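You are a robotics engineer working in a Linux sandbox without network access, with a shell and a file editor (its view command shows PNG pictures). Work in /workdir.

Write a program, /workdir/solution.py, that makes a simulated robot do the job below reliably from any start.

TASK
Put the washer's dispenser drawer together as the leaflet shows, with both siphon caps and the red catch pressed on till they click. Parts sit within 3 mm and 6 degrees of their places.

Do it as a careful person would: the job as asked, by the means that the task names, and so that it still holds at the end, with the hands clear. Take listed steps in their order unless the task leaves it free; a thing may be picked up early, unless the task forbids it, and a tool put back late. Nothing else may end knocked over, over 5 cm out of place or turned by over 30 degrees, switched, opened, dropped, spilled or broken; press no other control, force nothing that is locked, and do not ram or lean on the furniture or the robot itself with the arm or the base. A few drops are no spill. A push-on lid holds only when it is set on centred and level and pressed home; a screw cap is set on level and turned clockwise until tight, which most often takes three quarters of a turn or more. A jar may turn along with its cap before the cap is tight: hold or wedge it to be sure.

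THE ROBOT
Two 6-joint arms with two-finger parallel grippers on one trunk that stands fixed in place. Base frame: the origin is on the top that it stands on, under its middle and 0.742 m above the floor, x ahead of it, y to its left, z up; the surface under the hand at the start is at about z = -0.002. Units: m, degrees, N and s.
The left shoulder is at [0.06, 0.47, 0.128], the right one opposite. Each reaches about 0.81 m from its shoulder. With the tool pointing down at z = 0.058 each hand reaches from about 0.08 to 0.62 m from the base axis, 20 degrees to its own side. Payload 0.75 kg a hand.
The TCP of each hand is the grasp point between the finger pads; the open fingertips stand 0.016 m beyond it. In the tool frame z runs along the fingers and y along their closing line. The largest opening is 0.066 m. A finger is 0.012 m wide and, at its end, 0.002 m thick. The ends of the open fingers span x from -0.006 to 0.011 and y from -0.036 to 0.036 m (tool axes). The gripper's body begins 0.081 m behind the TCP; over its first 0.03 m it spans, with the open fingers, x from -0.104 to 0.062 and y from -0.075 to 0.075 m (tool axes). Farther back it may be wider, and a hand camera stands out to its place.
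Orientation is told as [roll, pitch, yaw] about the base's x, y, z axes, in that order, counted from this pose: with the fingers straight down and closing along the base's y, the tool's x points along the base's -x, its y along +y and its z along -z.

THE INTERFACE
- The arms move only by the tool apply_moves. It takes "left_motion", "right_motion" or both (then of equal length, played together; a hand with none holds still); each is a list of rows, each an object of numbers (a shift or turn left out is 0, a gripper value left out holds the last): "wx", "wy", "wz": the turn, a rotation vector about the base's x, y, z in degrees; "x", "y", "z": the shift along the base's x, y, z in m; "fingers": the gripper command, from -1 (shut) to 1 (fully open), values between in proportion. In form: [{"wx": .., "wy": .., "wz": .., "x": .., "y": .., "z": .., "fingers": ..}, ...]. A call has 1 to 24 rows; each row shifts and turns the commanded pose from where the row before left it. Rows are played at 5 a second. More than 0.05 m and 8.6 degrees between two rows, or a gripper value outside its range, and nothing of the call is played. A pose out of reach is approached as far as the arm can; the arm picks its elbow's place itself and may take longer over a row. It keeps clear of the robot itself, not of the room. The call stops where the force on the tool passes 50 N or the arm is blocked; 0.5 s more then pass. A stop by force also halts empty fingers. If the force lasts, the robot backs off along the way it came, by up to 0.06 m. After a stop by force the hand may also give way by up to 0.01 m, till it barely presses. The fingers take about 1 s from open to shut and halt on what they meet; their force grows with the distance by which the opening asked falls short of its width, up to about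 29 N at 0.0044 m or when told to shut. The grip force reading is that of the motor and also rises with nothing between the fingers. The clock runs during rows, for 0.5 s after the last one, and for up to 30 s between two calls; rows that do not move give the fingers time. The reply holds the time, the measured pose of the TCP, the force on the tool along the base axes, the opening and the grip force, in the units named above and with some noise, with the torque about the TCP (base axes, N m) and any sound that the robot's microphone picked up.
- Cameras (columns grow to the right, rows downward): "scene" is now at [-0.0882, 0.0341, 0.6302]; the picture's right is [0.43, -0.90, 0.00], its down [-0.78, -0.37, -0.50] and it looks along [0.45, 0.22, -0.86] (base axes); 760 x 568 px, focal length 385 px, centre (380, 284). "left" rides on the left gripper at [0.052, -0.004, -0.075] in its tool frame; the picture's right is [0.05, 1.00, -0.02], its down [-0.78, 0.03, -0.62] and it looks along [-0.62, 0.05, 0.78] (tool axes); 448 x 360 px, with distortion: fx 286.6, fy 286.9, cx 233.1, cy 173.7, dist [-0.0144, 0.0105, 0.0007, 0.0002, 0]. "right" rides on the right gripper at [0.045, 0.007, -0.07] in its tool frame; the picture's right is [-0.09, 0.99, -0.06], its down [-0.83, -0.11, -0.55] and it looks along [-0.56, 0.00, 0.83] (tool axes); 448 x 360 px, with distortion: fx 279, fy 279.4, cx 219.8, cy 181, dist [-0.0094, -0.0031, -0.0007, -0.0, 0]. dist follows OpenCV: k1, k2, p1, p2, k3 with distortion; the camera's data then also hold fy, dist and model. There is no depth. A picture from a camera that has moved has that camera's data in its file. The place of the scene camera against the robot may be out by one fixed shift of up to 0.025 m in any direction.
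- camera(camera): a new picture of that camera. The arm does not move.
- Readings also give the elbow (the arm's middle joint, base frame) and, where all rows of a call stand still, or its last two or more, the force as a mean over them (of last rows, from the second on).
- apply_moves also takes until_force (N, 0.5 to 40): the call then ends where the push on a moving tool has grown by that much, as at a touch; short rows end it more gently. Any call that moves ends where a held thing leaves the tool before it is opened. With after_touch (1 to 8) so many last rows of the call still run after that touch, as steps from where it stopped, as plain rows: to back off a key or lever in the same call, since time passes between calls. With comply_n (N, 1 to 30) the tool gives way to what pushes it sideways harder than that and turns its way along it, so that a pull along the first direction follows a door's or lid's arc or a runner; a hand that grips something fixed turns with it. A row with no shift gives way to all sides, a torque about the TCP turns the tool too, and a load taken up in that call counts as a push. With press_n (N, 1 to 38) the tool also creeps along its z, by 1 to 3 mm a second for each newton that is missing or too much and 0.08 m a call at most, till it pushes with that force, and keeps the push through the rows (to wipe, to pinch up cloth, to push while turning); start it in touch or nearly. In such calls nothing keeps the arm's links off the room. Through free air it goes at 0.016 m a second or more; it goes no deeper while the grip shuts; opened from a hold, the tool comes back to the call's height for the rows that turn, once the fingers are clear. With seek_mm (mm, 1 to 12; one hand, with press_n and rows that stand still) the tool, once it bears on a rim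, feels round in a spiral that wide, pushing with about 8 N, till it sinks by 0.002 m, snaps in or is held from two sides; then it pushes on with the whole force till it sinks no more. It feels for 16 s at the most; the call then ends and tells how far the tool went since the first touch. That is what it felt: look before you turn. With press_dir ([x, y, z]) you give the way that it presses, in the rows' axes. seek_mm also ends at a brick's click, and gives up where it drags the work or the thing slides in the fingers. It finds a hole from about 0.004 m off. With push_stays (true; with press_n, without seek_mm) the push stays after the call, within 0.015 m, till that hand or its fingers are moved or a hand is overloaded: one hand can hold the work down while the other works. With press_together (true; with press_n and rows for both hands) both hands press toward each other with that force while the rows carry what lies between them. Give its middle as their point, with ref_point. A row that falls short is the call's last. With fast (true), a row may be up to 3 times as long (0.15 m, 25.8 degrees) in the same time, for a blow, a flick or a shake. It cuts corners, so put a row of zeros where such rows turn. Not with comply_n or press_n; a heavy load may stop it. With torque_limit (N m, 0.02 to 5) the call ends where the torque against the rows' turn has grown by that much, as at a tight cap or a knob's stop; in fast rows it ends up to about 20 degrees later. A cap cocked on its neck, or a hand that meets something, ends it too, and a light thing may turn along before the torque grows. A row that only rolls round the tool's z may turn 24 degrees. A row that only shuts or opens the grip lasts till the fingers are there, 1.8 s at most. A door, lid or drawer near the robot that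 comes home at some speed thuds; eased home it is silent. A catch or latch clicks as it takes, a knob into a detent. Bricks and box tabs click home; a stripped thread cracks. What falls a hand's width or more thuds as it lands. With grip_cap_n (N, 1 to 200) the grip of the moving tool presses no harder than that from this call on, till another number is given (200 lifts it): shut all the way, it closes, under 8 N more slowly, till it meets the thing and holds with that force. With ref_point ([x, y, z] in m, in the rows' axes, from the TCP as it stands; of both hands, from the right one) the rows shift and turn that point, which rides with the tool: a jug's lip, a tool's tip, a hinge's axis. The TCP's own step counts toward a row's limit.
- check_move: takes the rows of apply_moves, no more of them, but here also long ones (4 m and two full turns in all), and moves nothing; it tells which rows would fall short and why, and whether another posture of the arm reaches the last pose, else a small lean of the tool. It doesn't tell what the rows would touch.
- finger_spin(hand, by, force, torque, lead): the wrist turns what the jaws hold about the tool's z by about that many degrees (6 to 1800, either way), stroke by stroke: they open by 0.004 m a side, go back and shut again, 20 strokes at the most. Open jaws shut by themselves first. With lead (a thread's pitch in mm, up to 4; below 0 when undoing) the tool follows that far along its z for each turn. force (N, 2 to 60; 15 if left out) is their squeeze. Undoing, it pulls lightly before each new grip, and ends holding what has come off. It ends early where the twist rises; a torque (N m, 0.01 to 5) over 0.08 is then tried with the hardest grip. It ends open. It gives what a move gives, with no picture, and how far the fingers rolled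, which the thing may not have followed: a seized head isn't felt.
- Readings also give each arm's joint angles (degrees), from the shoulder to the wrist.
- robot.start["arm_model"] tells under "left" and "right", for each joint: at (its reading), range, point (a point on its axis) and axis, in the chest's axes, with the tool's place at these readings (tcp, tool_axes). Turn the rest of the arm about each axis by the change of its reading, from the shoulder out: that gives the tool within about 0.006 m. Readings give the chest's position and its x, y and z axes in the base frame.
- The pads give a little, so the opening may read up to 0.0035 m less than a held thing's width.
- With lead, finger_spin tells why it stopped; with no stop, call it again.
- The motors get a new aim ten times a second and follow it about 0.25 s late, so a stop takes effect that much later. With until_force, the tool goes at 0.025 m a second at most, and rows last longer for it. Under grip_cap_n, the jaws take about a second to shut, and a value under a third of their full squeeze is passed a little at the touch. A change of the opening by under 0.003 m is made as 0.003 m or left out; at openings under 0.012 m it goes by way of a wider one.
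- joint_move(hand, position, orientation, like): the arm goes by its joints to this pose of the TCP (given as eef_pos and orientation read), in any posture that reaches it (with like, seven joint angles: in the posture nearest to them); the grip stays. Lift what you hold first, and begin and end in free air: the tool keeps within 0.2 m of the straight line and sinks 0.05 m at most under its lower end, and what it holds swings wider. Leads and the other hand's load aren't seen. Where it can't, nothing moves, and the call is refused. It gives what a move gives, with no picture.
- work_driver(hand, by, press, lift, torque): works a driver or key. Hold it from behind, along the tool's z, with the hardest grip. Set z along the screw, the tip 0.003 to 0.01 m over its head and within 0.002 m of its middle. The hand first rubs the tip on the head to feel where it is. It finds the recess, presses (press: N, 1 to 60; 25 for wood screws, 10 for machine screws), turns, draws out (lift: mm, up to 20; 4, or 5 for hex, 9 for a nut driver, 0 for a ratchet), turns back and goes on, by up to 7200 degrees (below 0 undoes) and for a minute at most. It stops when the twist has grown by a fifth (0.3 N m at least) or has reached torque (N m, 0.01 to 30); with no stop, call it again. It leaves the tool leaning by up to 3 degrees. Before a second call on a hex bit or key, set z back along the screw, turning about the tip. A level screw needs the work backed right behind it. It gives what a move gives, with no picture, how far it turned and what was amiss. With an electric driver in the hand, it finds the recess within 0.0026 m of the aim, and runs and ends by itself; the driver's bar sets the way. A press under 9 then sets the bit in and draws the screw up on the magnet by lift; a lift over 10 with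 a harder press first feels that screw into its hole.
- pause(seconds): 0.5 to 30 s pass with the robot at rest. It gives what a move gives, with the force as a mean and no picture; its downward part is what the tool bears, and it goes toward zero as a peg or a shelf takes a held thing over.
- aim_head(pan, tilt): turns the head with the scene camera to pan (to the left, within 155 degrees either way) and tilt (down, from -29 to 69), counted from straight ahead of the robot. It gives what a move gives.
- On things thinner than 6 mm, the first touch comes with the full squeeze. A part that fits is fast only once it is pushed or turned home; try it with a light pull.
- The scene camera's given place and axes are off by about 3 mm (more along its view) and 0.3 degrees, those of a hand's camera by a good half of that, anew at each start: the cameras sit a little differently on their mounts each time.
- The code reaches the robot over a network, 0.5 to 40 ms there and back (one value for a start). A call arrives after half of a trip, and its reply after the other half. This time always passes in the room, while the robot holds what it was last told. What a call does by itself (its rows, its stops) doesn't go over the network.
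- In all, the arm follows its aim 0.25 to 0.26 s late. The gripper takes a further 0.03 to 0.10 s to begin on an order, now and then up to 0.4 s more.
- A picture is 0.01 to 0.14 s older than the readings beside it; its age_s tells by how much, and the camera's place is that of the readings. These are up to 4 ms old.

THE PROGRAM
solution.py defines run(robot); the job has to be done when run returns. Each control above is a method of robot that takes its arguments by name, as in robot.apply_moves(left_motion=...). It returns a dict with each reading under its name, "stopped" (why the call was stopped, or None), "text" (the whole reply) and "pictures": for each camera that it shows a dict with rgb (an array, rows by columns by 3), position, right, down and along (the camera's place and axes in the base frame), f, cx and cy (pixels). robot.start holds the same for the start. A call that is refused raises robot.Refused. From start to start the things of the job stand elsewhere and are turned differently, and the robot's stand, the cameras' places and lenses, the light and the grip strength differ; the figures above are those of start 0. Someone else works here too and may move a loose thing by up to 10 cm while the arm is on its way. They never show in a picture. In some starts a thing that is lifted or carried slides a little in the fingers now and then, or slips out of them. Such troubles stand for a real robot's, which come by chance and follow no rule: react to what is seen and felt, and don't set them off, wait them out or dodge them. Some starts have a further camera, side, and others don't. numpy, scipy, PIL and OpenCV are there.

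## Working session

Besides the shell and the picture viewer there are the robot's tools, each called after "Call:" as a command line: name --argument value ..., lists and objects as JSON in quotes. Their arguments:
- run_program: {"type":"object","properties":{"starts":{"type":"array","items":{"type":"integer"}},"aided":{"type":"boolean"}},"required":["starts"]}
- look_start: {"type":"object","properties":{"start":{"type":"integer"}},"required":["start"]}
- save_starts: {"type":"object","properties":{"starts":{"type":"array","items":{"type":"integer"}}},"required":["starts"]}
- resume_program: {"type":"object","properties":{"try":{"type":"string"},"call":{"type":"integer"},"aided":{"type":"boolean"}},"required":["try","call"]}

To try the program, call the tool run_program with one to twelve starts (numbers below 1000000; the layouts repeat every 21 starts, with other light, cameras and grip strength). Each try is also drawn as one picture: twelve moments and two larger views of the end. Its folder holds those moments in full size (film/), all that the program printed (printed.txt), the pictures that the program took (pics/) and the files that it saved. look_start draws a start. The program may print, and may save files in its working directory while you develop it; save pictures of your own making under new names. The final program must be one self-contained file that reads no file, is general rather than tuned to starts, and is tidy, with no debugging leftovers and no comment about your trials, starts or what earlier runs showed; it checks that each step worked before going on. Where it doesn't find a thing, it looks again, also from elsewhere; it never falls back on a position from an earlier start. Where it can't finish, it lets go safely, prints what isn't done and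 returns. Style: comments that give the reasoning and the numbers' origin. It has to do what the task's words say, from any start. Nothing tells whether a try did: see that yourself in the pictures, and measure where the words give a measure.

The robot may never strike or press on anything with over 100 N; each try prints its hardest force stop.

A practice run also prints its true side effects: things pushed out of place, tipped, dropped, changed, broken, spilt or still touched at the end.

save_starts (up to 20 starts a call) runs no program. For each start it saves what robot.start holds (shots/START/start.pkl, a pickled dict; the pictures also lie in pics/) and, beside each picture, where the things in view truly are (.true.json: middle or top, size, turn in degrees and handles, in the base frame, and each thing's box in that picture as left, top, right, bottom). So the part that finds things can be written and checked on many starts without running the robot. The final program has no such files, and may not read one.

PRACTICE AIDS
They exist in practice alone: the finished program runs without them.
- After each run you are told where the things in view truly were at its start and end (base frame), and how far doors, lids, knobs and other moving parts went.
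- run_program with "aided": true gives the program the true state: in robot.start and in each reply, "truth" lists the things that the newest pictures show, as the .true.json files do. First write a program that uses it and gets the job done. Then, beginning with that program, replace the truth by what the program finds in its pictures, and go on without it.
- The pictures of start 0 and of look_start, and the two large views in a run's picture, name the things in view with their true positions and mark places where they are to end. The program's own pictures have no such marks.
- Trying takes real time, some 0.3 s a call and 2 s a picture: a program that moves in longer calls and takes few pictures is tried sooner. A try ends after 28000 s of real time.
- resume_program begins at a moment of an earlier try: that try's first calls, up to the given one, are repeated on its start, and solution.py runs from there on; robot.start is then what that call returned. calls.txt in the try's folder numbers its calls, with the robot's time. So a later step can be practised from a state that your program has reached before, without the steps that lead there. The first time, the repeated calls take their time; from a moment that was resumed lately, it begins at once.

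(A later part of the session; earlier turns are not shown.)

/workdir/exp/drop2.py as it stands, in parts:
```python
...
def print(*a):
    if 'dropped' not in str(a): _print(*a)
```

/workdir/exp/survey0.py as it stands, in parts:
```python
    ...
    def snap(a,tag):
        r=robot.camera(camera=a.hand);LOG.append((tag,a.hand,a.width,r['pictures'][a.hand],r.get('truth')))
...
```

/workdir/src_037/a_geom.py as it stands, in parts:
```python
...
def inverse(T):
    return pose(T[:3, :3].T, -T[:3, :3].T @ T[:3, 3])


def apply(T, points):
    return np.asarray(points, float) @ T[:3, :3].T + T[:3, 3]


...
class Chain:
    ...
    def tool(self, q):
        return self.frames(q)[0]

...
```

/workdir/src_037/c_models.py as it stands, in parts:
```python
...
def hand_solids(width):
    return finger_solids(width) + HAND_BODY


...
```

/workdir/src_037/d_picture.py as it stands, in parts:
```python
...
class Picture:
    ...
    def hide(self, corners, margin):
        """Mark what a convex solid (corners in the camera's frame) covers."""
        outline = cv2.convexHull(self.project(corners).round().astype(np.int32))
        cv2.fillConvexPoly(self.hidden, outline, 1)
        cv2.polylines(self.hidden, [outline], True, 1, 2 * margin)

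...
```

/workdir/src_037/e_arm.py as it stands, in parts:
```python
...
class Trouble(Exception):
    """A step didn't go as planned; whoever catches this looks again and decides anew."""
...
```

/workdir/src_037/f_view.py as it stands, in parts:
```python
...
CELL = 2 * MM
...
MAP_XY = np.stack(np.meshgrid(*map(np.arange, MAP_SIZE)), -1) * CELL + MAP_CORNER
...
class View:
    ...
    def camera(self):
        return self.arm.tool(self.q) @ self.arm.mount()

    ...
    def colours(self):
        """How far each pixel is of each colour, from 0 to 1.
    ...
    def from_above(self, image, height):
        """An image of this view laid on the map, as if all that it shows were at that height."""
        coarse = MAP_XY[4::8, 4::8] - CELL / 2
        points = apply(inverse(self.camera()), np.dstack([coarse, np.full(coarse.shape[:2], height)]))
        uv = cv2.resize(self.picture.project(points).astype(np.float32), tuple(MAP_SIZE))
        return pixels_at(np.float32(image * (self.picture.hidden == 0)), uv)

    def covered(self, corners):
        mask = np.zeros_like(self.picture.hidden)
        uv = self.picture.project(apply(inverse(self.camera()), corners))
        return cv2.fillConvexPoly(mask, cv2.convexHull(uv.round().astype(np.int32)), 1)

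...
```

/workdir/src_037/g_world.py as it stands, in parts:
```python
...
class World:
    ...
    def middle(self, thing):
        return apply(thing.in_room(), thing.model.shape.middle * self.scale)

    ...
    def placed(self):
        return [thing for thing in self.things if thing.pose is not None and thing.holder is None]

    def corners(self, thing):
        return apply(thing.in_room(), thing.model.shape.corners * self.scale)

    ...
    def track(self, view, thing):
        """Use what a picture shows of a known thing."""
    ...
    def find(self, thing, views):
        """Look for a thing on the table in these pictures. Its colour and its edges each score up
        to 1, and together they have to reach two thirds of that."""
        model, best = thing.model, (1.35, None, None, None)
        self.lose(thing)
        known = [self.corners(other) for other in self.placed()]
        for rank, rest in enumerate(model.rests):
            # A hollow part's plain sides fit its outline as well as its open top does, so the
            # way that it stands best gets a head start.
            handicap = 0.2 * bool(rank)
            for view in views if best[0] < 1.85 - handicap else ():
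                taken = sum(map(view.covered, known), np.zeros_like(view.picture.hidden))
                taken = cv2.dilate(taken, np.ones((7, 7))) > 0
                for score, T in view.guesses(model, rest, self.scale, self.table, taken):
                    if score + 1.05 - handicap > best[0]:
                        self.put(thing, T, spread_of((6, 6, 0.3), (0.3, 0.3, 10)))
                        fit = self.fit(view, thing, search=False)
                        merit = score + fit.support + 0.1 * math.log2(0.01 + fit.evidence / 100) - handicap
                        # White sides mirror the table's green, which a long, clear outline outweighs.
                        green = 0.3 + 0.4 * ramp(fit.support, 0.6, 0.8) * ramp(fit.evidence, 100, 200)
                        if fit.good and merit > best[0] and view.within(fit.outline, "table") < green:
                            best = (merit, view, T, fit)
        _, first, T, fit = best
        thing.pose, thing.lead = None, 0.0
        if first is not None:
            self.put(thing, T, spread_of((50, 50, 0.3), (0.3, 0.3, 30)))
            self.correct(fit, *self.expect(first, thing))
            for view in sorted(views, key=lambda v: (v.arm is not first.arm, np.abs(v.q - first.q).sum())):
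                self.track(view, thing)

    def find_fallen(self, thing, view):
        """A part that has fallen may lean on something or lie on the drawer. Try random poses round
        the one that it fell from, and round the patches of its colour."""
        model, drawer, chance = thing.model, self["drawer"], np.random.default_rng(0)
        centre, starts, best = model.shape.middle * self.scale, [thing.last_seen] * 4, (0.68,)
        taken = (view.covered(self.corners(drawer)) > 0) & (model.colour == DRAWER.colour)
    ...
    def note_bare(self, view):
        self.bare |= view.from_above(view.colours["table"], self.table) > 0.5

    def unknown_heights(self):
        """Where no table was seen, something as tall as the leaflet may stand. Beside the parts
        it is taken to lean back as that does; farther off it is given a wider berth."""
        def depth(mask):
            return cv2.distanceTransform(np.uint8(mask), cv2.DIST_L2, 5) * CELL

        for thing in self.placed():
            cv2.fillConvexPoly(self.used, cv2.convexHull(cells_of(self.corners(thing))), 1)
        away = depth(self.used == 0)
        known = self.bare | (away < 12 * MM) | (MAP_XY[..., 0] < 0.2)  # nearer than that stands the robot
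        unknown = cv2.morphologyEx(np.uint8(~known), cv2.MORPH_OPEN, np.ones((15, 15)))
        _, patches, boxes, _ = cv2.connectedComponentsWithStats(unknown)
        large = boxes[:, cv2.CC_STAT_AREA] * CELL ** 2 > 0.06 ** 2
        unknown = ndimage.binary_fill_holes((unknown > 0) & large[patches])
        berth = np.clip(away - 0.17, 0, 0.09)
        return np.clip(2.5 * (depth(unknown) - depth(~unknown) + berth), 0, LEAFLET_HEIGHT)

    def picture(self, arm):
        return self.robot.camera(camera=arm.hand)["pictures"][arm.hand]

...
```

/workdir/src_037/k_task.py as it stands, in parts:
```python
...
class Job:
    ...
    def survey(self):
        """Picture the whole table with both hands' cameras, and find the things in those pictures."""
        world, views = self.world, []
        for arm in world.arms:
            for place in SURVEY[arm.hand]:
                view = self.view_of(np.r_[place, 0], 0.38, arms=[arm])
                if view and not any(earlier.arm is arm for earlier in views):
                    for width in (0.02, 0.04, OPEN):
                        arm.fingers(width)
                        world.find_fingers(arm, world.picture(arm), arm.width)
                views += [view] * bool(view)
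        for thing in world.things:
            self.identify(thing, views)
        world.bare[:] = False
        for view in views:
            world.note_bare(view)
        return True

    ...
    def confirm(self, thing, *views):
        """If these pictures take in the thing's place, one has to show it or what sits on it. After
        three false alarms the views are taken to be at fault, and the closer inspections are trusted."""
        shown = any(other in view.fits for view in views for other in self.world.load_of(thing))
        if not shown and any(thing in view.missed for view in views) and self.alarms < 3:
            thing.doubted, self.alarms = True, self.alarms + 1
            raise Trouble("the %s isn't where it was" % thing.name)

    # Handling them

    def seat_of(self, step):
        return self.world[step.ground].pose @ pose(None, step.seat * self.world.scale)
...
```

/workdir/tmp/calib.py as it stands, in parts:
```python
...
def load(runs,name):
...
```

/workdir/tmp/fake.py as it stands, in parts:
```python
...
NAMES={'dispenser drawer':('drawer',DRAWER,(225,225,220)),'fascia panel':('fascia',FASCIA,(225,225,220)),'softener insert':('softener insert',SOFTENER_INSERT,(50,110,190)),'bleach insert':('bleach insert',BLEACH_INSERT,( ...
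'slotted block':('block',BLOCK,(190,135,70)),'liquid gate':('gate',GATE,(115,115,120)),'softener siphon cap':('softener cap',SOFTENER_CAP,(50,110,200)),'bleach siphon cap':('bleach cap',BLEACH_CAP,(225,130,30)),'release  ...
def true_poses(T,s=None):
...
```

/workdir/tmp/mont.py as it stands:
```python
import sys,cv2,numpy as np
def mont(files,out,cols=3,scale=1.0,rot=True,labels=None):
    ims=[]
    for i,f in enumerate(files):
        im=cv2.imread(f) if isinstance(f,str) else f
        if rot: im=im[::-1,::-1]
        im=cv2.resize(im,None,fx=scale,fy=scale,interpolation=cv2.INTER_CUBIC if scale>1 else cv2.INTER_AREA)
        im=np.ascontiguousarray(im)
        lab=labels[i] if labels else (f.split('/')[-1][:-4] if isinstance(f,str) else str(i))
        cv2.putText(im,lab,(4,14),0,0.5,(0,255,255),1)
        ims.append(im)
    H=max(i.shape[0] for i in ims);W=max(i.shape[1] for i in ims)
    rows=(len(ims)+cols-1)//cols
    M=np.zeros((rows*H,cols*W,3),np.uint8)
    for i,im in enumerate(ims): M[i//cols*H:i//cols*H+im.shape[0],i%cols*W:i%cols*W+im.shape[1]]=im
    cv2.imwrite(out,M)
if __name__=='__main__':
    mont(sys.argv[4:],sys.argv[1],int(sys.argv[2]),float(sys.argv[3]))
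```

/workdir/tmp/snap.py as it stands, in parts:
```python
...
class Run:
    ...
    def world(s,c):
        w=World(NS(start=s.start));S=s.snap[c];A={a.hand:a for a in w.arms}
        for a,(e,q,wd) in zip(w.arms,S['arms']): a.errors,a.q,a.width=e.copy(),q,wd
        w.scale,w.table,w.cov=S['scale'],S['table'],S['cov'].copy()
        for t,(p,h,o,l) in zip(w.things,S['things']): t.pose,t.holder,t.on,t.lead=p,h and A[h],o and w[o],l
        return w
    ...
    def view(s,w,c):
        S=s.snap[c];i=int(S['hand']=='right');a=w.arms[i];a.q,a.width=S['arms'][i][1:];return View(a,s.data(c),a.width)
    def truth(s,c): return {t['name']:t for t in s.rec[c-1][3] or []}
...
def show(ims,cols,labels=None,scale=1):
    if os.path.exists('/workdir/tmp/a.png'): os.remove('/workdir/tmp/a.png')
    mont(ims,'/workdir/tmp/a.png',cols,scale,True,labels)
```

```bash
cd /workdir && ./build.sh && cat src/f_view.py; sed -n 440,494p solution.py; sed -n 336,404p solution.py; cat exp/dev.py
```

```text
2436 solution.py


# ----------------------------------------------------------------------------------------
# Colours, and first guesses from them
# ----------------------------------------------------------------------------------------

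CELL = 2 * MM
MAP_CORNER, MAP_SIZE = np.array([-0.16, -0.72]), np.array([440, 760])  # all that the hands reach
MAP_XY = np.stack(np.meshgrid(*map(np.arange, MAP_SIZE)), -1) * CELL + MAP_CORNER


def cells_of(points):
    return ((points[..., :2] - MAP_CORNER) / CELL).round().astype(np.int32)


def ramp(value, low, high):
    return np.clip((value - low) / (high - low), 0, 1)


class View:
    """A picture with the joint readings that it was taken at."""

    def __init__(self, arm, data, width):
        self.arm, self.picture = arm, Picture(data)
        q = arm.chain.joints(self.picture.told @ inverse(arm.bracket))
        self.q = arm.q if q is None else q
        for solid in finger_solids(width):
            self.picture.hide(apply(inverse(arm.mount()), solid), 4)
        self.fits, self.missed = {}, set()

    def camera(self):
        return self.arm.tool(self.q) @ self.arm.mount()

    def colours(self):
        """How far each pixel is of each colour, from 0 to 1.

        Light and camera tint the whole picture, so hues are taken relative to the green
        table's: the commonest one, with a strong preference for the greener.
        """
        logs = np.log(cv2.GaussianBlur(self.picture.rgb.astype(np.float32), (0, 0), 1.0) + 8)
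        hue = logs[..., ::2] - logs[..., 1:2]
        lit = (self.picture.hidden == 0) & (logs[..., 1] > 4)
        bins = np.linspace(-0.9, 0.3, 61)
        counts = np.histogram2d(*hue[lit][::5].T, (bins, bins))[0]
        votes = ndimage.gaussian_filter(counts, 1.0) * np.exp(-7 * np.add.outer(bins[1:], bins[1:]))
        votes *= np.abs(np.subtract.outer(bins[1:], bins[1:])) < 0.36
        mode = bins[list(np.unravel_index(votes.argmax(), votes.shape))] + 0.01
        table = lit & (np.abs(hue - mode).max(2) < 0.05)
        if not table.any():
            table = ~table
        red, blue = np.moveaxis(hue - np.median(hue[table], axis=0), 2, 0)
        light = logs[..., 1] - np.median(logs[table, 1])
        result = {"blue": ramp(blue - 0.6 * red, 0.2, 0.4), "orange": ramp(red - 0.6 * blue, 0.35, 0.65),
                  "wood": ramp(red - 0.6 * blue, 0.2, 0.4)}
        plain = 1 - np.maximum(result["blue"], result["wood"])
        pale = red + 0.7 * blue
        # The black fingers show how far from the table's hue a colourless thing is in this picture.
        pale *= 0.26 / np.clip(np.median(pale[self.picture.hidden > 0]), 0.16, 0.26)
        result["white"] = plain * ramp(pale + 0.15 * light, 0.08, 0.2) * ramp(light, -0.6, -0.3)
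        result["grey"] = plain * ramp(pale, 0.1, 0.22) * ramp(light, 0.55, 0.3)
        result["table"] = ramp(np.abs(blue - red), 0.26, 0.14) * ramp(pale + 0.15 * light.clip(0), 0.2, 0.1)
        return result

    def from_above(self, image, height):
        """An image of this view laid on the map, as if all that it shows were at that height."""
        coarse = MAP_XY[4::8, 4::8] - CELL / 2
        points = apply(inverse(self.camera()), np.dstack([coarse, np.full(coarse.shape[:2], height)]))
        uv = cv2.resize(self.picture.project(points).astype(np.float32), tuple(MAP_SIZE))
        return pixels_at(np.float32(image * (self.picture.hidden == 0)), uv)

    def covered(self, corners):
        mask = np.zeros_like(self.picture.hidden)
        uv = self.picture.project(apply(inverse(self.camera()), corners))
        return cv2.fillConvexPoly(mask, cv2.convexHull(uv.round().astype(np.int32)), 1)

    def within(self, outline, colour):
        """The share of this colour just inside an outline."""
        inside = (outline.uv - 2.5 * outline.normal)[outline.rim]
        return pixels_at(self.colours[colour], inside[None]).mean() if len(inside) else 0.0

    def guesses(self, model, rest, scale, floor, taken):
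        """Up to six distinct (score, pose) of a part resting that way, best first.

        A silhouette scores 1 if it is filled with the part's colour and ringed by the table's.
        """
        eye, corners = self.camera()[:3, 3], model.shape.corners * scale
        size = np.linalg.norm(np.ptp(corners, axis=0))
        height, half = floor + np.ptp(corners @ rest[2]) / 2, int(0.8 * size / CELL) + 6
        paint = self.from_above(self.colours[model.colour] * ~taken, height)
        signed = np.pad(paint - self.from_above(self.colours["table"], height), half)
        patches = cv2.morphologyEx(np.uint8(paint > 0.5), cv2.MORPH_CLOSE, np.ones((5, 5)))
        _, _, boxes, middles = cv2.connectedComponentsWithStats(patches)
        found, distinct = [], []
        for (x, y, wide, high, area), middle in zip(boxes[1:], middles[1:] * CELL + MAP_CORNER):
            if area * CELL ** 2 < 0.06 * size ** 2:
                continue
            for yaw in range(0, 360, 10 if size > 0.1 else 15):
                rotation = turn_z(yaw * DEG) @ rest
                rays = apply(model.resting(rotation, middle, floor, scale), corners) - eye
                shadow = eye + rays * (height - eye[2]) / np.minimum(rays[:, 2:], -MM)
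                inner = np.zeros((2 * half + 1,) * 2, np.float32)
                cells = np.int32((shadow[:, :2] - middle) / CELL + half + 0.5)
                cv2.fillConvexPoly(inner, cv2.convexHull(cells), 1)
                ring = cv2.dilate(inner, np.ones((9, 9))) - inner
                match = cv2.matchTemplate(signed[y:y + high + 2 * half, x:x + wide + 2 * half],
                                          inner / (inner.sum() + 1) - ring / (ring.sum() + 1), cv2.TM_CCORR)
                _, score, _, at = cv2.minMaxLoc(match / 2)
                found.append((score, model.resting(rotation, MAP_XY[y + at[1], x + at[0]], floor, scale)))
        for score, T in sorted(found, key=lambda guess: -guess[0]):
            if score > 0.3 and len(distinct) < 6 \
                    and not any(model.alike(T, U, 0.015, 25 * DEG) for _, U in distinct):
                distinct.append((score, T))
        return distinct

def pixels_at(image, uv):
    """Bilinear look-up; uv has the shape (rows, columns, 2)."""
    return cv2.remap(image, uv.astype(np.float32), None, cv2.INTER_LINEAR,
                     borderMode=cv2.BORDER_CONSTANT)


class Picture:
    def __init__(self, data):
        self.rgb = data["rgb"]
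        self.size = np.array(self.rgb.shape[1::-1])
        self.focal = np.array([data["f"], data.get("fy", data["f"])])
        self.centre = np.array([data["cx"], data["cy"]])
        self.lens = np.array(data.get("dist", np.zeros(5)), float)
        axes = np.c_[data["right"], data["down"], data["along"]]
        self.told = pose(Rotation.from_matrix(axes).as_matrix(), data["position"])
        self.hidden = np.zeros(self.rgb.shape[:2], np.uint8)
        self._slopes = {}

    def project(self, points):
        """Pixels of points given in the camera's frame (OpenCV's lens model)."""
        xy = np.clip(points[..., :2] / np.maximum(points[..., 2:], 2 * MM), -30, 30)
        x, y = xy[..., 0], xy[..., 1]
        r2 = np.minimum(x * x + y * y, 1.6)
        k1, k2, p1, p2, k3 = self.lens
        radial = 1 + r2 * (k1 + r2 * (k2 + r2 * k3))
        bent = np.stack([x * radial + 2 * p1 * x * y + p2 * (r2 + 2 * x * x),
                         y * radial + 2 * p2 * x * y + p1 * (r2 + 2 * y * y)], -1)
        return bent * self.focal + self.centre

    def hide(self, corners, margin):
        """Mark what a convex solid (corners in the camera's frame) covers."""
        outline = cv2.convexHull(self.project(corners).round().astype(np.int32))
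        cv2.fillConvexPoly(self.hidden, outline, 1)
        cv2.polylines(self.hidden, [outline], True, 1, 2 * margin)

    def shows(self, uv, border=3):
        within = np.all((uv > border) & (uv < self.size - 1 - border), -1)
        at = np.clip(uv, 0, self.size - 1).round().astype(int)
        return within & (self.hidden[at[..., 1], at[..., 0]] == 0)

    def slopes(self, blur):
        """Colour gradients in units of a step's height, relative to the local brightness."""
        if blur not in self._slopes:
            image = self.rgb.astype(np.float32)
            smooth = cv2.GaussianBlur(image, (0, 0), blur)
            level = cv2.blur(cv2.dilate(smooth.max(2), np.ones((9, 9))), (41, 41)) + 40
            gain = (2.5 * math.hypot(blur, 1.2) / 8 / level * (self.hidden == 0))[..., None]
            self._slopes[blur] = [cv2.Sobel(smooth, cv2.CV_32F, dx, 1 - dx) * gain for dx in (1, 0)]
        return self._slopes[blur]


BRIGHTER = np.array([0.33, 0.33, 0.33])


class Model:
    """`lit` is how much the edges of top faces count against the outline, `faint` how much all
    other edges do; `fold` is the symmetry about z. `rests` are the ways that it can lie, the
    steadiest first. A `two_ended` part has to be told from itself turned round."""

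    def __init__(self, solids, spacing, colour, lit, fold=1, rests=(np.eye(3),),
                 two_ended=False, faint=0.15):
        self.shape = Shape(solids, spacing)
        self.colour, self.paints, self.lit, self.faint = colour, np.float32(PAINTS[colour]), lit, faint
        self.twins = [pose(turn_z(2 * math.pi * k / fold)) for k in range(fold)]
        self.rests, self.two_ended = list(rests), two_ended or fold == 1

    def alike(self, A, B, shift, angle):
        """Whether two poses of the part differ by less than that, symmetry aside."""
        apart = np.linalg.norm(apply(A, self.shape.middle) - apply(B, self.shape.middle))
        turned = A[:3, :3].T @ B[:3, :3]
        if len(self.twins) > 4:
            return apart < shift and turned[2, 2] > math.cos(angle)
        trace = max(np.trace(turned @ twin[:3, :3]) for twin in self.twins)
        return apart < shift and trace > 1 + 2 * math.cos(angle)

    def resting(self, rotation, place, floor, scale):
        """The pose with this rotation that has its middle over `place` and touches the floor."""
        low = (self.shape.corners @ rotation[2]).min() * scale
        middle = rotation @ self.shape.middle * scale
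        return pose(rotation, [place[0] - middle[0], place[1] - middle[1], floor - low])


def drawer_model():
    bays = [((-61, 4), (-83.5, 90.5)), ((7, 61), (-83.5, 0.5)),
            ((7, 61), (3.5, 57.5)), ((7, 61), (60.5, 90.5))]
    tray = [block(64, (-86.5, 93.5), (0, 36), bevel=(1.3, 0))]
    tray += [block(x, y, (4, 36)) for x, y in bays]
    front = block(64, (-86.5, -83.5), (36, 56))
    plate = block(37.8, (-93.5, -90.5), (8, 50), 4, 1)
    neck = block(30, (-90.5, -86.5), (8, 46))
    post = block((20.9, 47.1), (67.5, 83.5), (4, 30), 7.8)
    tongue = block((25.3, 42.7), (71.6, 79.4), (30, 41), 3.7, 2, (0, 1))
    ribs = [block(x, y, (4, 36)) for x in ((-61, -57), (0, 4))
            for y in ((17.9, 20.5), (26.5, 29.1))]
    return Model([tray] + [[part] for part in [front, plate, neck, post, tongue] + ribs],
                 5, "white", 0.7)


def insert_model(half_length, colour, fold):
    cup = [block(26.2, half_length, (0, 46), 6, 2, (2.5, 0)), block(23, half_length - 3.2, (3, 46), 3)]
    return Model([cup, [rod(4.9, (3, 36), (0, 1.8))]], 4, colour, 0.6, fold,
                 [np.eye(3), turn_x(90 * DEG), turn_y(90 * DEG), turn_x(180 * DEG)], True)


def cap_model(colour):
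    # Lying, a cap leans by 4 degrees, because its head is thicker than its tube.
    return Model([[rod(9, (0, 42)), rod(6, (0, 30))], [rod(12, (42, 54), (0, 1.5))]],
                 3, colour, 0.15, 24, [turn_y(86 * DEG), np.eye(3), turn_x(180 * DEG)], True)


DRAWER = drawer_model()
SOFTENER_INSERT, BLEACH_INSERT = insert_model(41.2, "blue", 2), insert_model(26.2, "orange", 4)
SOFTENER_CAP, BLEACH_CAP = cap_model("blue"), cap_model("orange")
CATCH = Model([[block(14, 9, (0, 22), 8.9, 2, (0, 1)), block(9.6, 5, (0, 12), 4.5)]],
              2, "orange", 0.15, 2, [turn_x(90 * DEG), np.eye(3), turn_x(180 * DEG)], True)
GATE = Model([[np.vstack([block(29.2, 1.35, (0, 3))[:4], block(32, 1.35, (3.3, 32.2))])],
              [block(14, 3.85, (32.2, 51.7), 1.5)]],
             2, "grey", 0, 2, [turn_x(87 * DEG), np.eye(3)], faint=0.4)
BLOCK = Model([[block(45, 25, (0, 5))], [block(45, (2.5, 14), (5, 19.5))],
               [block(45, (-14, -2.5), (5, 19.5))]], 4, "wood", 0.3, 2)
FASCIA = Model([[block(75, (-8.4, 5.6), (0, 69), 3, 2, (1, 2))],
                [block(40, (-13.4, -8.4), (16, 24), 1.5, 0)],
                [block((30.7, 44), (5.6, 12.8), (0, 45))], [block((-44, -30.7), (5.6, 12.8), (0, 45))],

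import pickle,time,traceback
LOGF=None;NOW=dict(call=0,t=0,truth=None);REC=[];CHK=[];TRUE={}
def log(*a): LOGF.write('[%d %.0fs] '%(NOW['call'],NOW['t'])+' '.join(map(str,a))+'\n');LOGF.flush()
def r1(v,k=1e3): return '('+' '.join('%.1f'%(x*k) for x in np.ravel(v))+')'
def short(n): return {'softener insert':'sI','bleach insert':'bI','softener cap':'sC','bleach cap':'bC'}.get(n,n)
class Spy:
    def __init__(s,r): s.r=r;s.start=r.start;s.Refused=r.Refused
    def apply_moves(s,**k):
        NOW['call']+=1;r=s.r.apply_moves(**k);NOW['t']=r['t'];h=[x[:-7] for x in k if x.endswith('_motion')][0]
        REC.append(('move',k,{a:b for a,b in r.items() if a!='pictures'}))
        extra=[l for l in r['text'].split('\n') if l and not l.startswith(('t:','left_','right_','chest','head ','left joints','right joints'))]
        if r['stopped'] or extra: log('  TEXT',r['stopped'],extra)
        return r
    def check_move(s,**k):
        r=s.r.check_move(**k);CHK.append(r['text'])
        if 'short' in r['text']: log('  CHECK',r['text'][:130])
        return r
    def camera(s,**k):
        NOW['call']+=1;r=s.r.camera(**k);NOW['truth']=r.get('truth');TRUE.update({t['name']:t for t in r.get('truth') or []});d=dict(r['pictures'][k['camera']]);d['rgb']=cv2.imencode('.png',d['rgb'])[1]
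        REC.append(('camera',k,d,r.get('truth')));return r
def wrap(cls,name,before=None,after=None):
    f=getattr(cls,name)
    def g(*a,**k):
        if before: before(*a,**k)
        r=f(*a,**k)
        if after: after(r,*a,**k)
        return r
    setattr(cls,name,g)
def overlay(w,v,name):
    z=2;im=cv2.resize(v.picture.rgb[:,:,::-1],None,fx=z,fy=z,interpolation=cv2.INTER_CUBIC)
    for th in w.things:
        if th.pose is None: continue
        G=w.expect(v,th)[0];o=Outline(v.picture,th.model,w.scale,G,w.in_front(v,th,G))
        for q in o.uv: cv2.circle(im,tuple((((q+.5)*z-.5)*16).round().astype(int).tolist()),16,(255,0,255) if th in v.fits else (0,255,255),-1,cv2.LINE_AA,4)
    cv2.imwrite(name,im)
def after_look(v,w,arm,**k):
    v.call=NOW['call'];log('  look',arm.hand[0],' '.join('%s %.2f/%d/%.0f'%(short(t.name),f.support,f.evidence,f.surprise) for t,f in v.fits.items()),'MISSED %s'%[t.name for t in v.missed] if v.missed else '')
    if w.placed(): overlay(w,v,'v%03d.jpg'%NOW['call'])
SNAP={}
def before_look(w,arm,**k):
    SNAP[NOW['call']+1]=dict(hand=arm.hand,arms=[(a.errors.copy(),a.q.copy(),a.width) for a in w.arms],scale=w.scale,table=w.table,cov=w.cov.copy(),things=[(t.pose,t.holder and t.holder.hand,t.on and t.on.name,t.lead) for t in w.things])
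wrap(World,'look',before_look,after_look)
wrap(World,'lose',lambda w,t:t.pose is not None and log('  lose',t.name))
CTX={}
def after_play(r,a,rows,**k):
    c=CTX.get('f')
    if c:
        try: log('    ',c(a),'F',r1(a.force,1),'w %.1f'%(a.width*1e3))
        except Exception: pass
wrap(Arm,'_play',after=after_play)
def rel(A,B):
    D=inverse(B)@A;return r1(D[:3,3])+r1(turn_vector(D[:3,:3]),1/DEG)
def b_pick(j,th,c):
    arm,g,tw=c[:3]
    log('PICK',th.name,arm.hand,'lean %.0f'%(math.atan2(g.rotation[2,0],-g.rotation[2,2])/DEG),'at',r1(j.world.middle(th)),'lead %.1f'%th.lead,'s %.3f table %.1f'%(j.world.scale,j.world.table*1e3),'expect w %.1f'%(g.width*j.world.scale*1e3))
    CTX['f']=lambda a:'in hand '+rel(inverse(th.pose),g.tool(j.world.scale)) if th.holder else rel(a.tool(),th.pose@tw@g.tool(j.world.scale));CTX['g']=g
def b_lower(d,w,th,seat,mouth):
    log('LOWER',th.name,'to',r1(seat()[:3,3]),'mouth %.1f'%(mouth*1e3));CTX['f']=lambda a:rel(a.tool()@th.pose,seat())+' hand'+rel(inverse(th.pose),CTX['g'].tool(w.scale))
def b_press(j,st,*a):
    log('PRESS',st.name);th=j.world[st.name];CTX['f']=lambda a:r1(apply(inverse(j.seat_of(st))@a.tool(),[.0045,0,.0165])-[0,0,th.model.shape.high[2]*j.world.scale])
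def b_adv(j,st):
    CTX['f']=None;th=j.world[st.name]
    log('STEP',st.name,rel(th.pose,j.seat_of(st)) if th.pose is not None and th.on is j.world[st.ground] else '')
wrap(Job,'grasp',b_pick);wrap(Descent,'__init__',b_lower);wrap(Descent,'sink',lambda d,**k:log('sink'),lambda r,d,**k:log('SUNK',r,r1(d.miss())));wrap(Job,'press',b_press);wrap(Job,'advance',b_adv)
wrap(Job,'release',lambda *a:CTX.update(f=None));wrap(Job,'inspect',lambda j,t:log('INSPECT',t.name,'%.1f'%t.lead))
wrap(Job,'post_onlooker',after=lambda r,j,h:log('ONLOOKER',r and r1(apply(inverse(j.world.held_by(h).in_room())@r.tool(),r.mount()[:3,3]))))
wrap(Trouble,'__init__',lambda s,m:log('TROUBLE',m))
wrap(Job,'identify',after=lambda r,j,t,v:log('found',t.name,None if t.pose is None else r1(j.world.middle(t))+' up %.2f lead %.1f n %d'%(t.pose[2,2],t.lead,sum(t in x.fits for x in v))))
def verdict(robot):
    for c in('left','right','scene'): TRUE.update({t['name']:t for t in robot.camera(camera=c).get('truth') or []})
    if 'dispenser drawer' not in TRUE: return
    D=TRUE['dispenser drawer'];s=sum(D['size'])/.371;o=[];C=lambda t:np.array(t.get('centre',t.get('middle')))
    for n,p,f in(('liquid gate',(-28.5,23.5,2),180),('release catch',(34,75.5,14),180),('bleach insert',(34,30.5,-1),90),('softener insert',(34,-41.5,-1),180),('bleach siphon cap',(34,30.5,11.5),1),('softener siphon cap',(34,-41.5,11.5),1),('fascia panel',(0,-100.2,9.7),360)):
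        t=TRUE.get(n)
        if not t: o.append(n+' ?');continue
        e=(C(t)-C(D))@turn_z(D['yaw']*DEG)/MM-np.array(p)*s;a=wrapped(t['yaw']-D['yaw'],f);log('END',n,r1(e,1),'%.0f'%a,t.get('tilt'))
        if np.linalg.norm(e)>2.6 or abs(a)>4 or (t.get('tilt') or 0)>4: o.append(n+r1(e,1)+'%.0f tilt %s'%(a,t.get('tilt')))
    print('VERDICT',len(o) if len(o)>3 else o or 'ok')
_run=run
def run(robot):
    global LOGF
    LOGF=open('log.txt','w');NOW.update(call=0,t=0);REC.clear();CHK.clear();TRUE.clear();SNAP.clear();t=time.process_time()
    try: _run(Spy(robot))
    except Exception: print(traceback.format_exc()[-700:]);log(traceback.format_exc())
    print('snaps',sum('snap' in e[2]['text'] for e in REC if e[0]=='move'),'thuds',sum('thud' in e[2]['text'] for e in REC if e[0]=='move'))
    if 'truth' in robot.start: verdict(robot)
    log('END cpu %.0f'%(time.process_time()-t));SNAP['chk']=CHK;pickle.dump((robot.start,REC,SNAP),open('rec.pkl','wb'))
import builtins
SAID=[]
def print(*a):
    s=' '.join(map(str,a)).replace('Trying again:','TA').replace('; the commanded pose is now the measured one','')
    if SAID[-2:]!=[s,s]: builtins.print(s)
    SAID.append(s)
```

```bash
cd /workdir && cat tmp/lib.py; cat tmp/moved.py | head -40; grep -l "SNAP\|rec.pkl" tmp/*.py | tr '\n' ' '; echo; ls runs/*/rec.pkl | cut -d/ -f2 | cut -d_ -f1 | uniq -c | tr '\n' ' '; nproc; free -g | head -2
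```

```text
import glob,pickle,sys,time,os
sys.path.insert(0,'/workdir/tmp')
for _f in sorted(glob.glob('/workdir/src/*.py')): exec(compile(open(_f).read(),_f,'exec'),globals())
from mont import mont
np.set_printoptions(precision=3,suppress=True,linewidth=200)
from snap import *
R=Run(sys.argv[1]);n=sys.argv[2];p=None;cp=0
for c in sorted(k for k in R.snap if k!='chk'):
    t=R.truth(c).get(n)
    if t:
        q=np.array(t.get('centre',t.get('middle')))
        if p is None or np.linalg.norm(q-p)>.004: print(cp,'->',c,q,t.get('tilt'));p=q
        cp=c
tmp/replay.py tmp/snap.py tmp/tilt.py 
      2 010       2 012       8 013       3 014       3 015       5 016       3 017      10 018       3 019       4 020       6 021       8 022      12 023      12 024       6 025       8 027      12 028      10 029      12 030       2 032      12 036 2
               total        used        free      shared  buff/cache   available
Mem:               3           0           3           0           0           3
```

```bash
cd /workdir && cat tmp/snap.py tmp/mont.py; cat src/j_place.py; grep -n "^def pixels_at" -B3 src/*.py | head
```

```text
from lib import *
from types import SimpleNamespace as NS
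class Run:
    def __init__(s,r):
        s.name=r;s.d='/workdir/runs/%03d_start%s'%(int(r.split('_')[0]),r.split('_')[1]);s.start,s.rec,s.snap=pickle.load(open(s.d+'/rec.pkl','rb'))
    def world(s,c):
        w=World(NS(start=s.start));S=s.snap[c];A={a.hand:a for a in w.arms}
        for a,(e,q,wd) in zip(w.arms,S['arms']): a.errors,a.q,a.width=e.copy(),q,wd
        w.scale,w.table,w.cov=S['scale'],S['table'],S['cov'].copy()
        for t,(p,h,o,l) in zip(w.things,S['things']): t.pose,t.holder,t.on,t.lead=p,h and A[h],o and w[o],l
        return w
    def data(s,c): e=s.rec[c-1];return dict(e[2],rgb=cv2.imdecode(e[2]['rgb'],1))
    def view(s,w,c):
        S=s.snap[c];i=int(S['hand']=='right');a=w.arms[i];a.q,a.width=S['arms'][i][1:];return View(a,s.data(c),a.width)
    def truth(s,c): return {t['name']:t for t in s.rec[c-1][3] or []}
def over(w,v,z=2,box=None,only=None,gamma=1):
    im=cv2.resize((255*(v.picture.rgb[:,:,::-1]/255)**gamma).astype('u1'),None,fx=z,fy=z,interpolation=cv2.INTER_CUBIC);U=[]
    for th in w.things:
        if th.pose is None: continue
        G=w.expect(v,th)[0];o=Outline(v.picture,th.model,w.scale,G,w.in_front(v,th,G))
        if th.name==box: U=o.uv
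        if only and th.name not in only: continue
        for q,r,l in zip(o.uv,o.rim,o.lit): cv2.circle(im,tuple((((q+.5)*z-.5)*16).round().astype(int).tolist()),18,(255,0,255) if r else (0,0,255) if l else (0,255,255),-1,cv2.LINE_AA,4)
    if len(U): a=np.maximum(U.min(0)-15,0)*z;b=(U.max(0)+15)*z;im=im[int(a[1]):int(b[1]),int(a[0]):int(b[0])]
    return im
def show(ims,cols,labels=None,scale=1):
    if os.path.exists('/workdir/tmp/a.png'): os.remove('/workdir/tmp/a.png')
    mont(ims,'/workdir/tmp/a.png',cols,scale,True,labels)
import sys,cv2,numpy as np
def mont(files,out,cols=3,scale=1.0,rot=True,labels=None):
    ims=[]
    for i,f in enumerate(files):
        im=cv2.imread(f) if isinstance(f,str) else f
        if rot: im=im[::-1,::-1]
        im=cv2.resize(im,None,fx=scale,fy=scale,interpolation=cv2.INTER_CUBIC if scale>1 else cv2.INTER_AREA)
        im=np.ascontiguousarray(im)
        lab=labels[i] if labels else (f.split('/')[-1][:-4] if isinstance(f,str) else str(i))
        cv2.putText(im,lab,(4,14),0,0.5,(0,255,255),1)
        ims.append(im)
    H=max(i.shape[0] for i in ims);W=max(i.shape[1] for i in ims)
    rows=(len(ims)+cols-1)//cols
    M=np.zeros((rows*H,cols*W,3),np.uint8)
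    for i,im in enumerate(ims): M[i//cols*H:i//cols*H+im.shape[0],i%cols*W:i%cols*W+im.shape[1]]=im
    cv2.imwrite(out,M)
if __name__=='__main__':
    mont(sys.argv[4:],sys.argv[1],int(sys.argv[2]),float(sys.argv[3]))


# ----------------------------------------------------------------------------------------
# Lowering a part into its seat
# ----------------------------------------------------------------------------------------

class Descent:
    """Takes a held part down to the pose target(), whose rim it meets `mouth` above that."""

    def __init__(self, world, thing, target, mouth):
        self.world, self.thing, self.arm = world, thing, thing.holder
        self.target, self.mouth = target, mouth
        self.offset = np.zeros(3)
        self.onlooker = None  # the other arm, if its camera watches from the side

    def look(self):
        if self.onlooker is None:
            return [self.world.look(self.arm)]
        # Seen from the hand that holds it, the fascia is white on white and only misleads.
        return [self.world.look(self.arm, without=self.world["fascia"]), self.world.look(self.onlooker)]

    def aim(self, rise):
        return shifted(self.target() @ pose(None, self.offset), rise * UP) @ inverse(self.thing.pose)

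    def miss(self):
        return self.arm.miss(self.aim(0), self.thing.pose[:3, 3])

    def centre(self, play):
        """Come down to just over the rim. Joints that keep moving one way stick least, so the
        sideways corrections are made on the way down, and from higher up again if need be."""
        rise, lowest = self.miss()[2], self.mouth + 2.5 * MM
        for moves in itertools.count():
            centred = np.linalg.norm((self.miss() - rise * UP) @ self.target()[:3, :3] / play) < 1
            if rise > lowest:
                rise = max(rise - (4 if centred else 2) * MM, lowest)
            elif centred or moves > 14:
                return
            else:
                rise = max(rise, self.miss()[2]) + 4 * MM  # it may have come to bear on something
            self.arm.move(self.aim(rise))

    def feel_in(self, aside):
        """Shift back from `aside` and 2.5 mm more, up against a wall. Then bear down lightly and, while
        that gains nothing, sway along the wall. True once past the rim."""
        if self.miss()[2] > self.mouth + 4.5 * MM:  # it has landed on that wall, and would drag it along
            return False
        way = -aside - unit(aside) * 2.5 * MM
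        for free in (True, False):
            self.offset = self.offset + way / 2
            self.arm.move(self.aim(self.mouth + 2.5 * MM), free=free)
        sways = [1] * 2 + [-1] * 5 + [1] * 7
        while sways and self.miss()[2] > self.mouth - 11 * MM:
            rise = self.miss()[2]
            self.arm.move(self.aim(rise - 2.5 * MM), free=False)
            if self.miss()[2] > rise - MM:
                self.offset[0] += sways.pop(0) * 1.5 * MM
        return bool(sways)

    def sink(self, guided=False):
        """Go on down till the part bears on something. True if that is the seat. A part that is
        `guided` by its seat already isn't steered any more."""
        arm, held = self.arm, self.thing.pose
        rise, check = self.miss()[2], self.mouth - 3 * MM
        while rise > -12 * MM and self.miss()[2] - rise < 7 * MM and arm.force[2] < 9:
            # On a rim, a part may just swivel between the pads with hardly more force than the
            # joints' friction shows (4 N), so it has to be looked at.
            if rise > 7 * MM and (rise < check or arm.force[2] > 4.3):
                self.look()
                check = check if rise >= check else -1
                if guided:
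                    self.offset = self.offset + self.miss() * [1, 1, 0] @ self.target()[:3, :3]
                if np.linalg.norm(difference(self.thing.pose, held)[3:]) > 4 * DEG:
                    return False
            rise -= 3 * MM
            arm.move(self.aim(rise), free=False)
        return self.miss()[2] < 7 * MM


def bear_down(arm, limit):
    """Push harder and harder from where the tool is, till something snaps in or at `limit` N."""
    snaps, T = arm.snaps, arm.tool()
    for force in range(4, limit + 24, 4):
        arm.push(T, force)
        if arm.snaps > snaps or arm.force[2] > limit:
            break
    arm.push(arm.tool(), 0)
src/d_picture.py-4-# Pictures, and fitting a model's edges to them
src/d_picture.py-5-# ----------------------------------------------------------------------------------------
src/d_picture.py-6-
src/d_picture.py:7:def pixels_at(image, uv):
```

```bash
cd /workdir/tmp && cat > stray.py <<'E'
from snap import *
N={'drawer':'dispenser drawer','fascia':'fascia panel','gate':'liquid gate','catch':'release catch','block':'slotted block','softener cap':'softener siphon cap','bleach cap':'bleach siphon cap'}
STANDS=[rod(55,(0,75))*MM,rod(37,(0,135))*MM]
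def patches(w,v):
    solids=[w.corners(t) for t in w.things if t.pose is not None]+STANDS
    free=cv2.dilate(sum(map(v.covered,solids)),np.ones((15,15)))==0
    near=np.linalg.norm(MAP_XY-v.arm.tool(v.q)[:2,3],axis=2)<0.15
    ok=w.bare&near;out={}
    for c in('blue','orange','white'):
        m=np.uint8((v.from_above(v.colours[c]*free,w.table)>0.7)&ok)
        out[c]=2*cv2.distanceTransform(m,cv2.DIST_L2,5).max()*CELL/MM
    return out
if __name__=='__main__':
  res=[]
  for r in sys.argv[2:]:
    R=Run(r);cs=sorted(k for k in R.snap if k!='chk')
    sv=[c for c in cs if all(t[0] is None for t in R.snap[c]['things'])];cs=[c for c in cs if c not in sv]
    if not cs: continue
    w=R.world(cs[0]);w.bare[:]=False
    for c in sv: w.note_bare(R.view(w,c))
    bare=w.bare
    for c in cs:
        w=R.world(c);w.bare=bare;v=R.view(w,c)
        for o in w.arms:
            for solid in hand_solids(o.width) if o is not v.arm else ():
                k=apply(inverse(v.camera())@o.tool(),solid)
                if k[:,2].min()>.03: v.picture.hide(k,3)
        T=R.truth(c);P=patches(w,v)
        for col in P:
            loose=[t for t in w.placed() if t.model.colour==col and t.on is None and t.name!='drawer']
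            if not loose: continue
            off=0
            for t in w.things:
                tt=T.get(N.get(t.name,t.name))
                if tt: off=max(off,999 if t.pose is None else np.linalg.norm((np.array(tt.get('centre',tt.get('middle')))-w.middle(t))[:2])*1e3)
            res.append((r,c,col,P[col],off))
  pickle.dump(res,open(sys.argv[1],'wb'))
E
L(){ ls -d ../runs/$1_*/rec.pkl | cut -d/ -f3 | sed 's/_start/_/'; }
export OMP_NUM_THREADS=1 OPENBLAS_NUM_THREADS=1
(timeout 560 python stray.py s1.pkl $(L 036) $(L 028) & timeout 560 python stray.py s2.pkl $(L 030) $(L 029); wait)
python - <<'E'
import pickle,numpy as np
R=pickle.load(open('s1.pkl','rb'))+pickle.load(open('s2.pkl','rb'))
for col in('blue','orange','white'):
    for moved in(0,1):
        a=np.array([x[3] for x in R if x[2]==col and (x[4]>15)==moved]);print(col,moved,len(a),[int((a>t).sum()) for t in(8,12,16,20,25,30,40)])
    print([(x[0],x[1],int(x[3]),int(x[4])) for x in sorted(R,key=lambda x:-x[3]) if x[2]==col and x[4]<=15][:12])
E
```

```text
blue 0 2934 [1, 0, 0, 0, 0, 0, 0]
blue 1 111 [33, 31, 31, 29, 26, 20, 17]
[('029_164', 264, 11, 5), ('036_325', 280, 4, 4), ('030_241', 257, 4, 4), ('036_146', 36, 0, 7), ('036_146', 38, 0, 7), ('036_146', 42, 0, 8), ('036_146', 44, 0, 7), ('036_146', 51, 0, 7), ('036_146', 57, 0, 7), ('036_146', 58, 0, 7), ('036_146', 60, 0, 7), ('036_146', 61, 0, 7)]
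orange 0 2227 [1, 1, 1, 0, 0, 0, 0]
orange 1 99 [25, 24, 22, 20, 14, 9, 4]
[('028_160', 301, 17, 13), ('029_164', 264, 4, 5), ('036_146', 36, 0, 7), ('036_146', 38, 0, 7), ('036_146', 42, 0, 8), ('036_146', 44, 0, 7), ('036_146', 51, 0, 7), ('036_146', 57, 0, 7), ('036_146', 58, 0, 7), ('036_146', 60, 0, 7), ('036_146', 61, 0, 7), ('036_146', 69, 0, 7)]
white 0 3813 [358, 239, 168, 118, 84, 64, 35]
white 1 126 [15, 13, 8, 3, 3, 2, 0]
[('030_231', 285, 106, 5), ('030_231', 276, 78, 6), ('028_144', 334, 77, 2), ('030_231', 278, 75, 6), ('030_232', 300, 74, 2), ('030_232', 298, 72, 2), ('028_144', 325, 69, 2), ('030_232', 307, 68, 2), ('028_144', 327, 66, 2), ('030_241', 261, 64, 4), ('036_320', 105, 63, 7), ('029_161', 98, 59, 5)]
```

```bash
cd /workdir/tmp && cat > stray2.py <<'E'
from stray import *
R=pickle.load(open('s1.pkl','rb'))+pickle.load(open('s2.pkl','rb'))
ims=[];L=[]
for moved,n in((0,16),(1,4)):
    seen=set()
    for x in sorted(R,key=lambda x:-x[3]):
        if x[2]=='white' and (x[4]>15)==moved and x[0] not in seen and len(seen)<n:
            seen.add(x[0]);r=Run(x[0]);w=r.world(x[1]);v=r.view(w,x[1]);im=v.picture.rgb[:,:,::-1].copy()
            cv2.drawContours(im,cv2.findContours(np.uint8(v.colours['white']>.7),cv2.RETR_LIST,cv2.CHAIN_APPROX_NONE)[0],-1,(255,0,255),1);ims.append(im);L.append('%s %d %d m%d'%(x[0],x[1],x[3],moved))
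show(ims,5,L,.6)
E
python stray2.py
```

```text
(no output)
```

View /workdir/tmp/a.png

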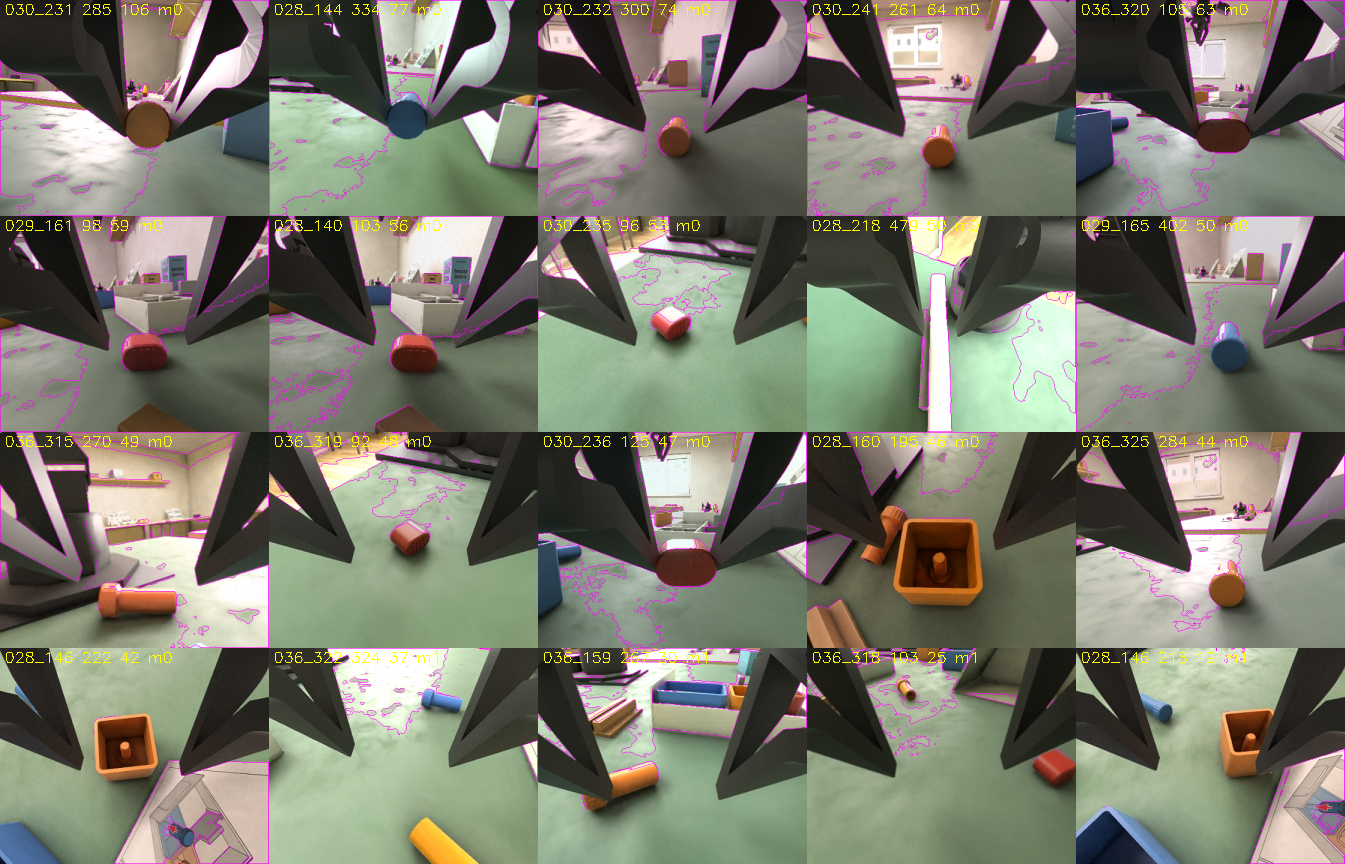

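```bash
cd /workdir && python - <<'E'
def sub(f,a,b):
    s=open(f).read();assert s.count(a)==1,(f,a);open(f,'w').write(s.replace(a,b))
sub('src/f_view.py',"self.fits, self.missed = {}, set()","self.fits, self.missed, self.strays = {}, set(), []")
sub('src/g_world.py','''    def unknown_heights(self):
''','''    def strays(self, view, colour):
        """The loose things that may have been moved to where the hand works, because an unknown
        patch of their colour, as wide as a cap (18 mm), shows there on what was bare table."""
        kind = [thing for thing in self.things if thing.model.colour == colour and thing not in view.fits]
        loose = [thing for thing in kind if not (thing.on or thing.holder)]
        if not loose or any(thing.pose is None for thing in loose):  # one of them is being sought anyway
            return []
        known = sum(view.covered(self.corners(thing)) for thing in self.things if thing.pose is not None)
        paint = view.colours[colour] * (cv2.dilate(known, np.ones((15, 15))) == 0)
        near = np.linalg.norm(MAP_XY - view.arm.tool(view.q)[:2, 3], axis=2) < 0.15
        patch = np.uint8(self.bare & near & (view.from_above(paint, self.table) > 0.7))
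        return loose if cv2.distanceTransform(patch, cv2.DIST_L2, 5).max() * CELL > 9 * MM else []

    def unknown_heights(self):
''')
sub('src/g_world.py','''                self.track(view, thing)
        return view
''','''                self.track(view, thing)
        # A white patch would tell nothing, since glare on the table is white too.
        view.strays = self.strays(view, "blue") + self.strays(view, "orange")
        for thing in view.strays:
            thing.doubted = True
        return view
''')
sub('src/k_task.py','''        for thing in world.things:
            if thing.holder and thing.holder.width <''','''        for thing in 2 * world.things:  # twice, as a look at one thing may cast doubt on another
            if thing.holder and thing.holder.width <''')
sub('src/k_task.py','''        """If these pictures take in the thing's place, one has to show it or what sits on it. After
        three false alarms the views are taken to be at fault, and the closer inspections are trusted."""
''','''        """If these pictures take in the thing's place, one has to show it or what sits on it, and none
        may show anything new beside it. After three false alarms the views are taken to be at fault,
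        and the closer inspections are trusted."""
''')
sub('src/k_task.py','''            raise Trouble("the %s isn't where it was" % thing.name)
''','''            raise Trouble("the %s isn't where it was" % thing.name)
        if any(view.strays for view in views) and self.alarms < 3:
            self.alarms += 1
            raise Trouble("something has been moved close to the %s" % thing.name)
''')
E
awk 'length>108' src/*.py; ./build.sh exp/dev.py
```

```text
2551 solution.py
```

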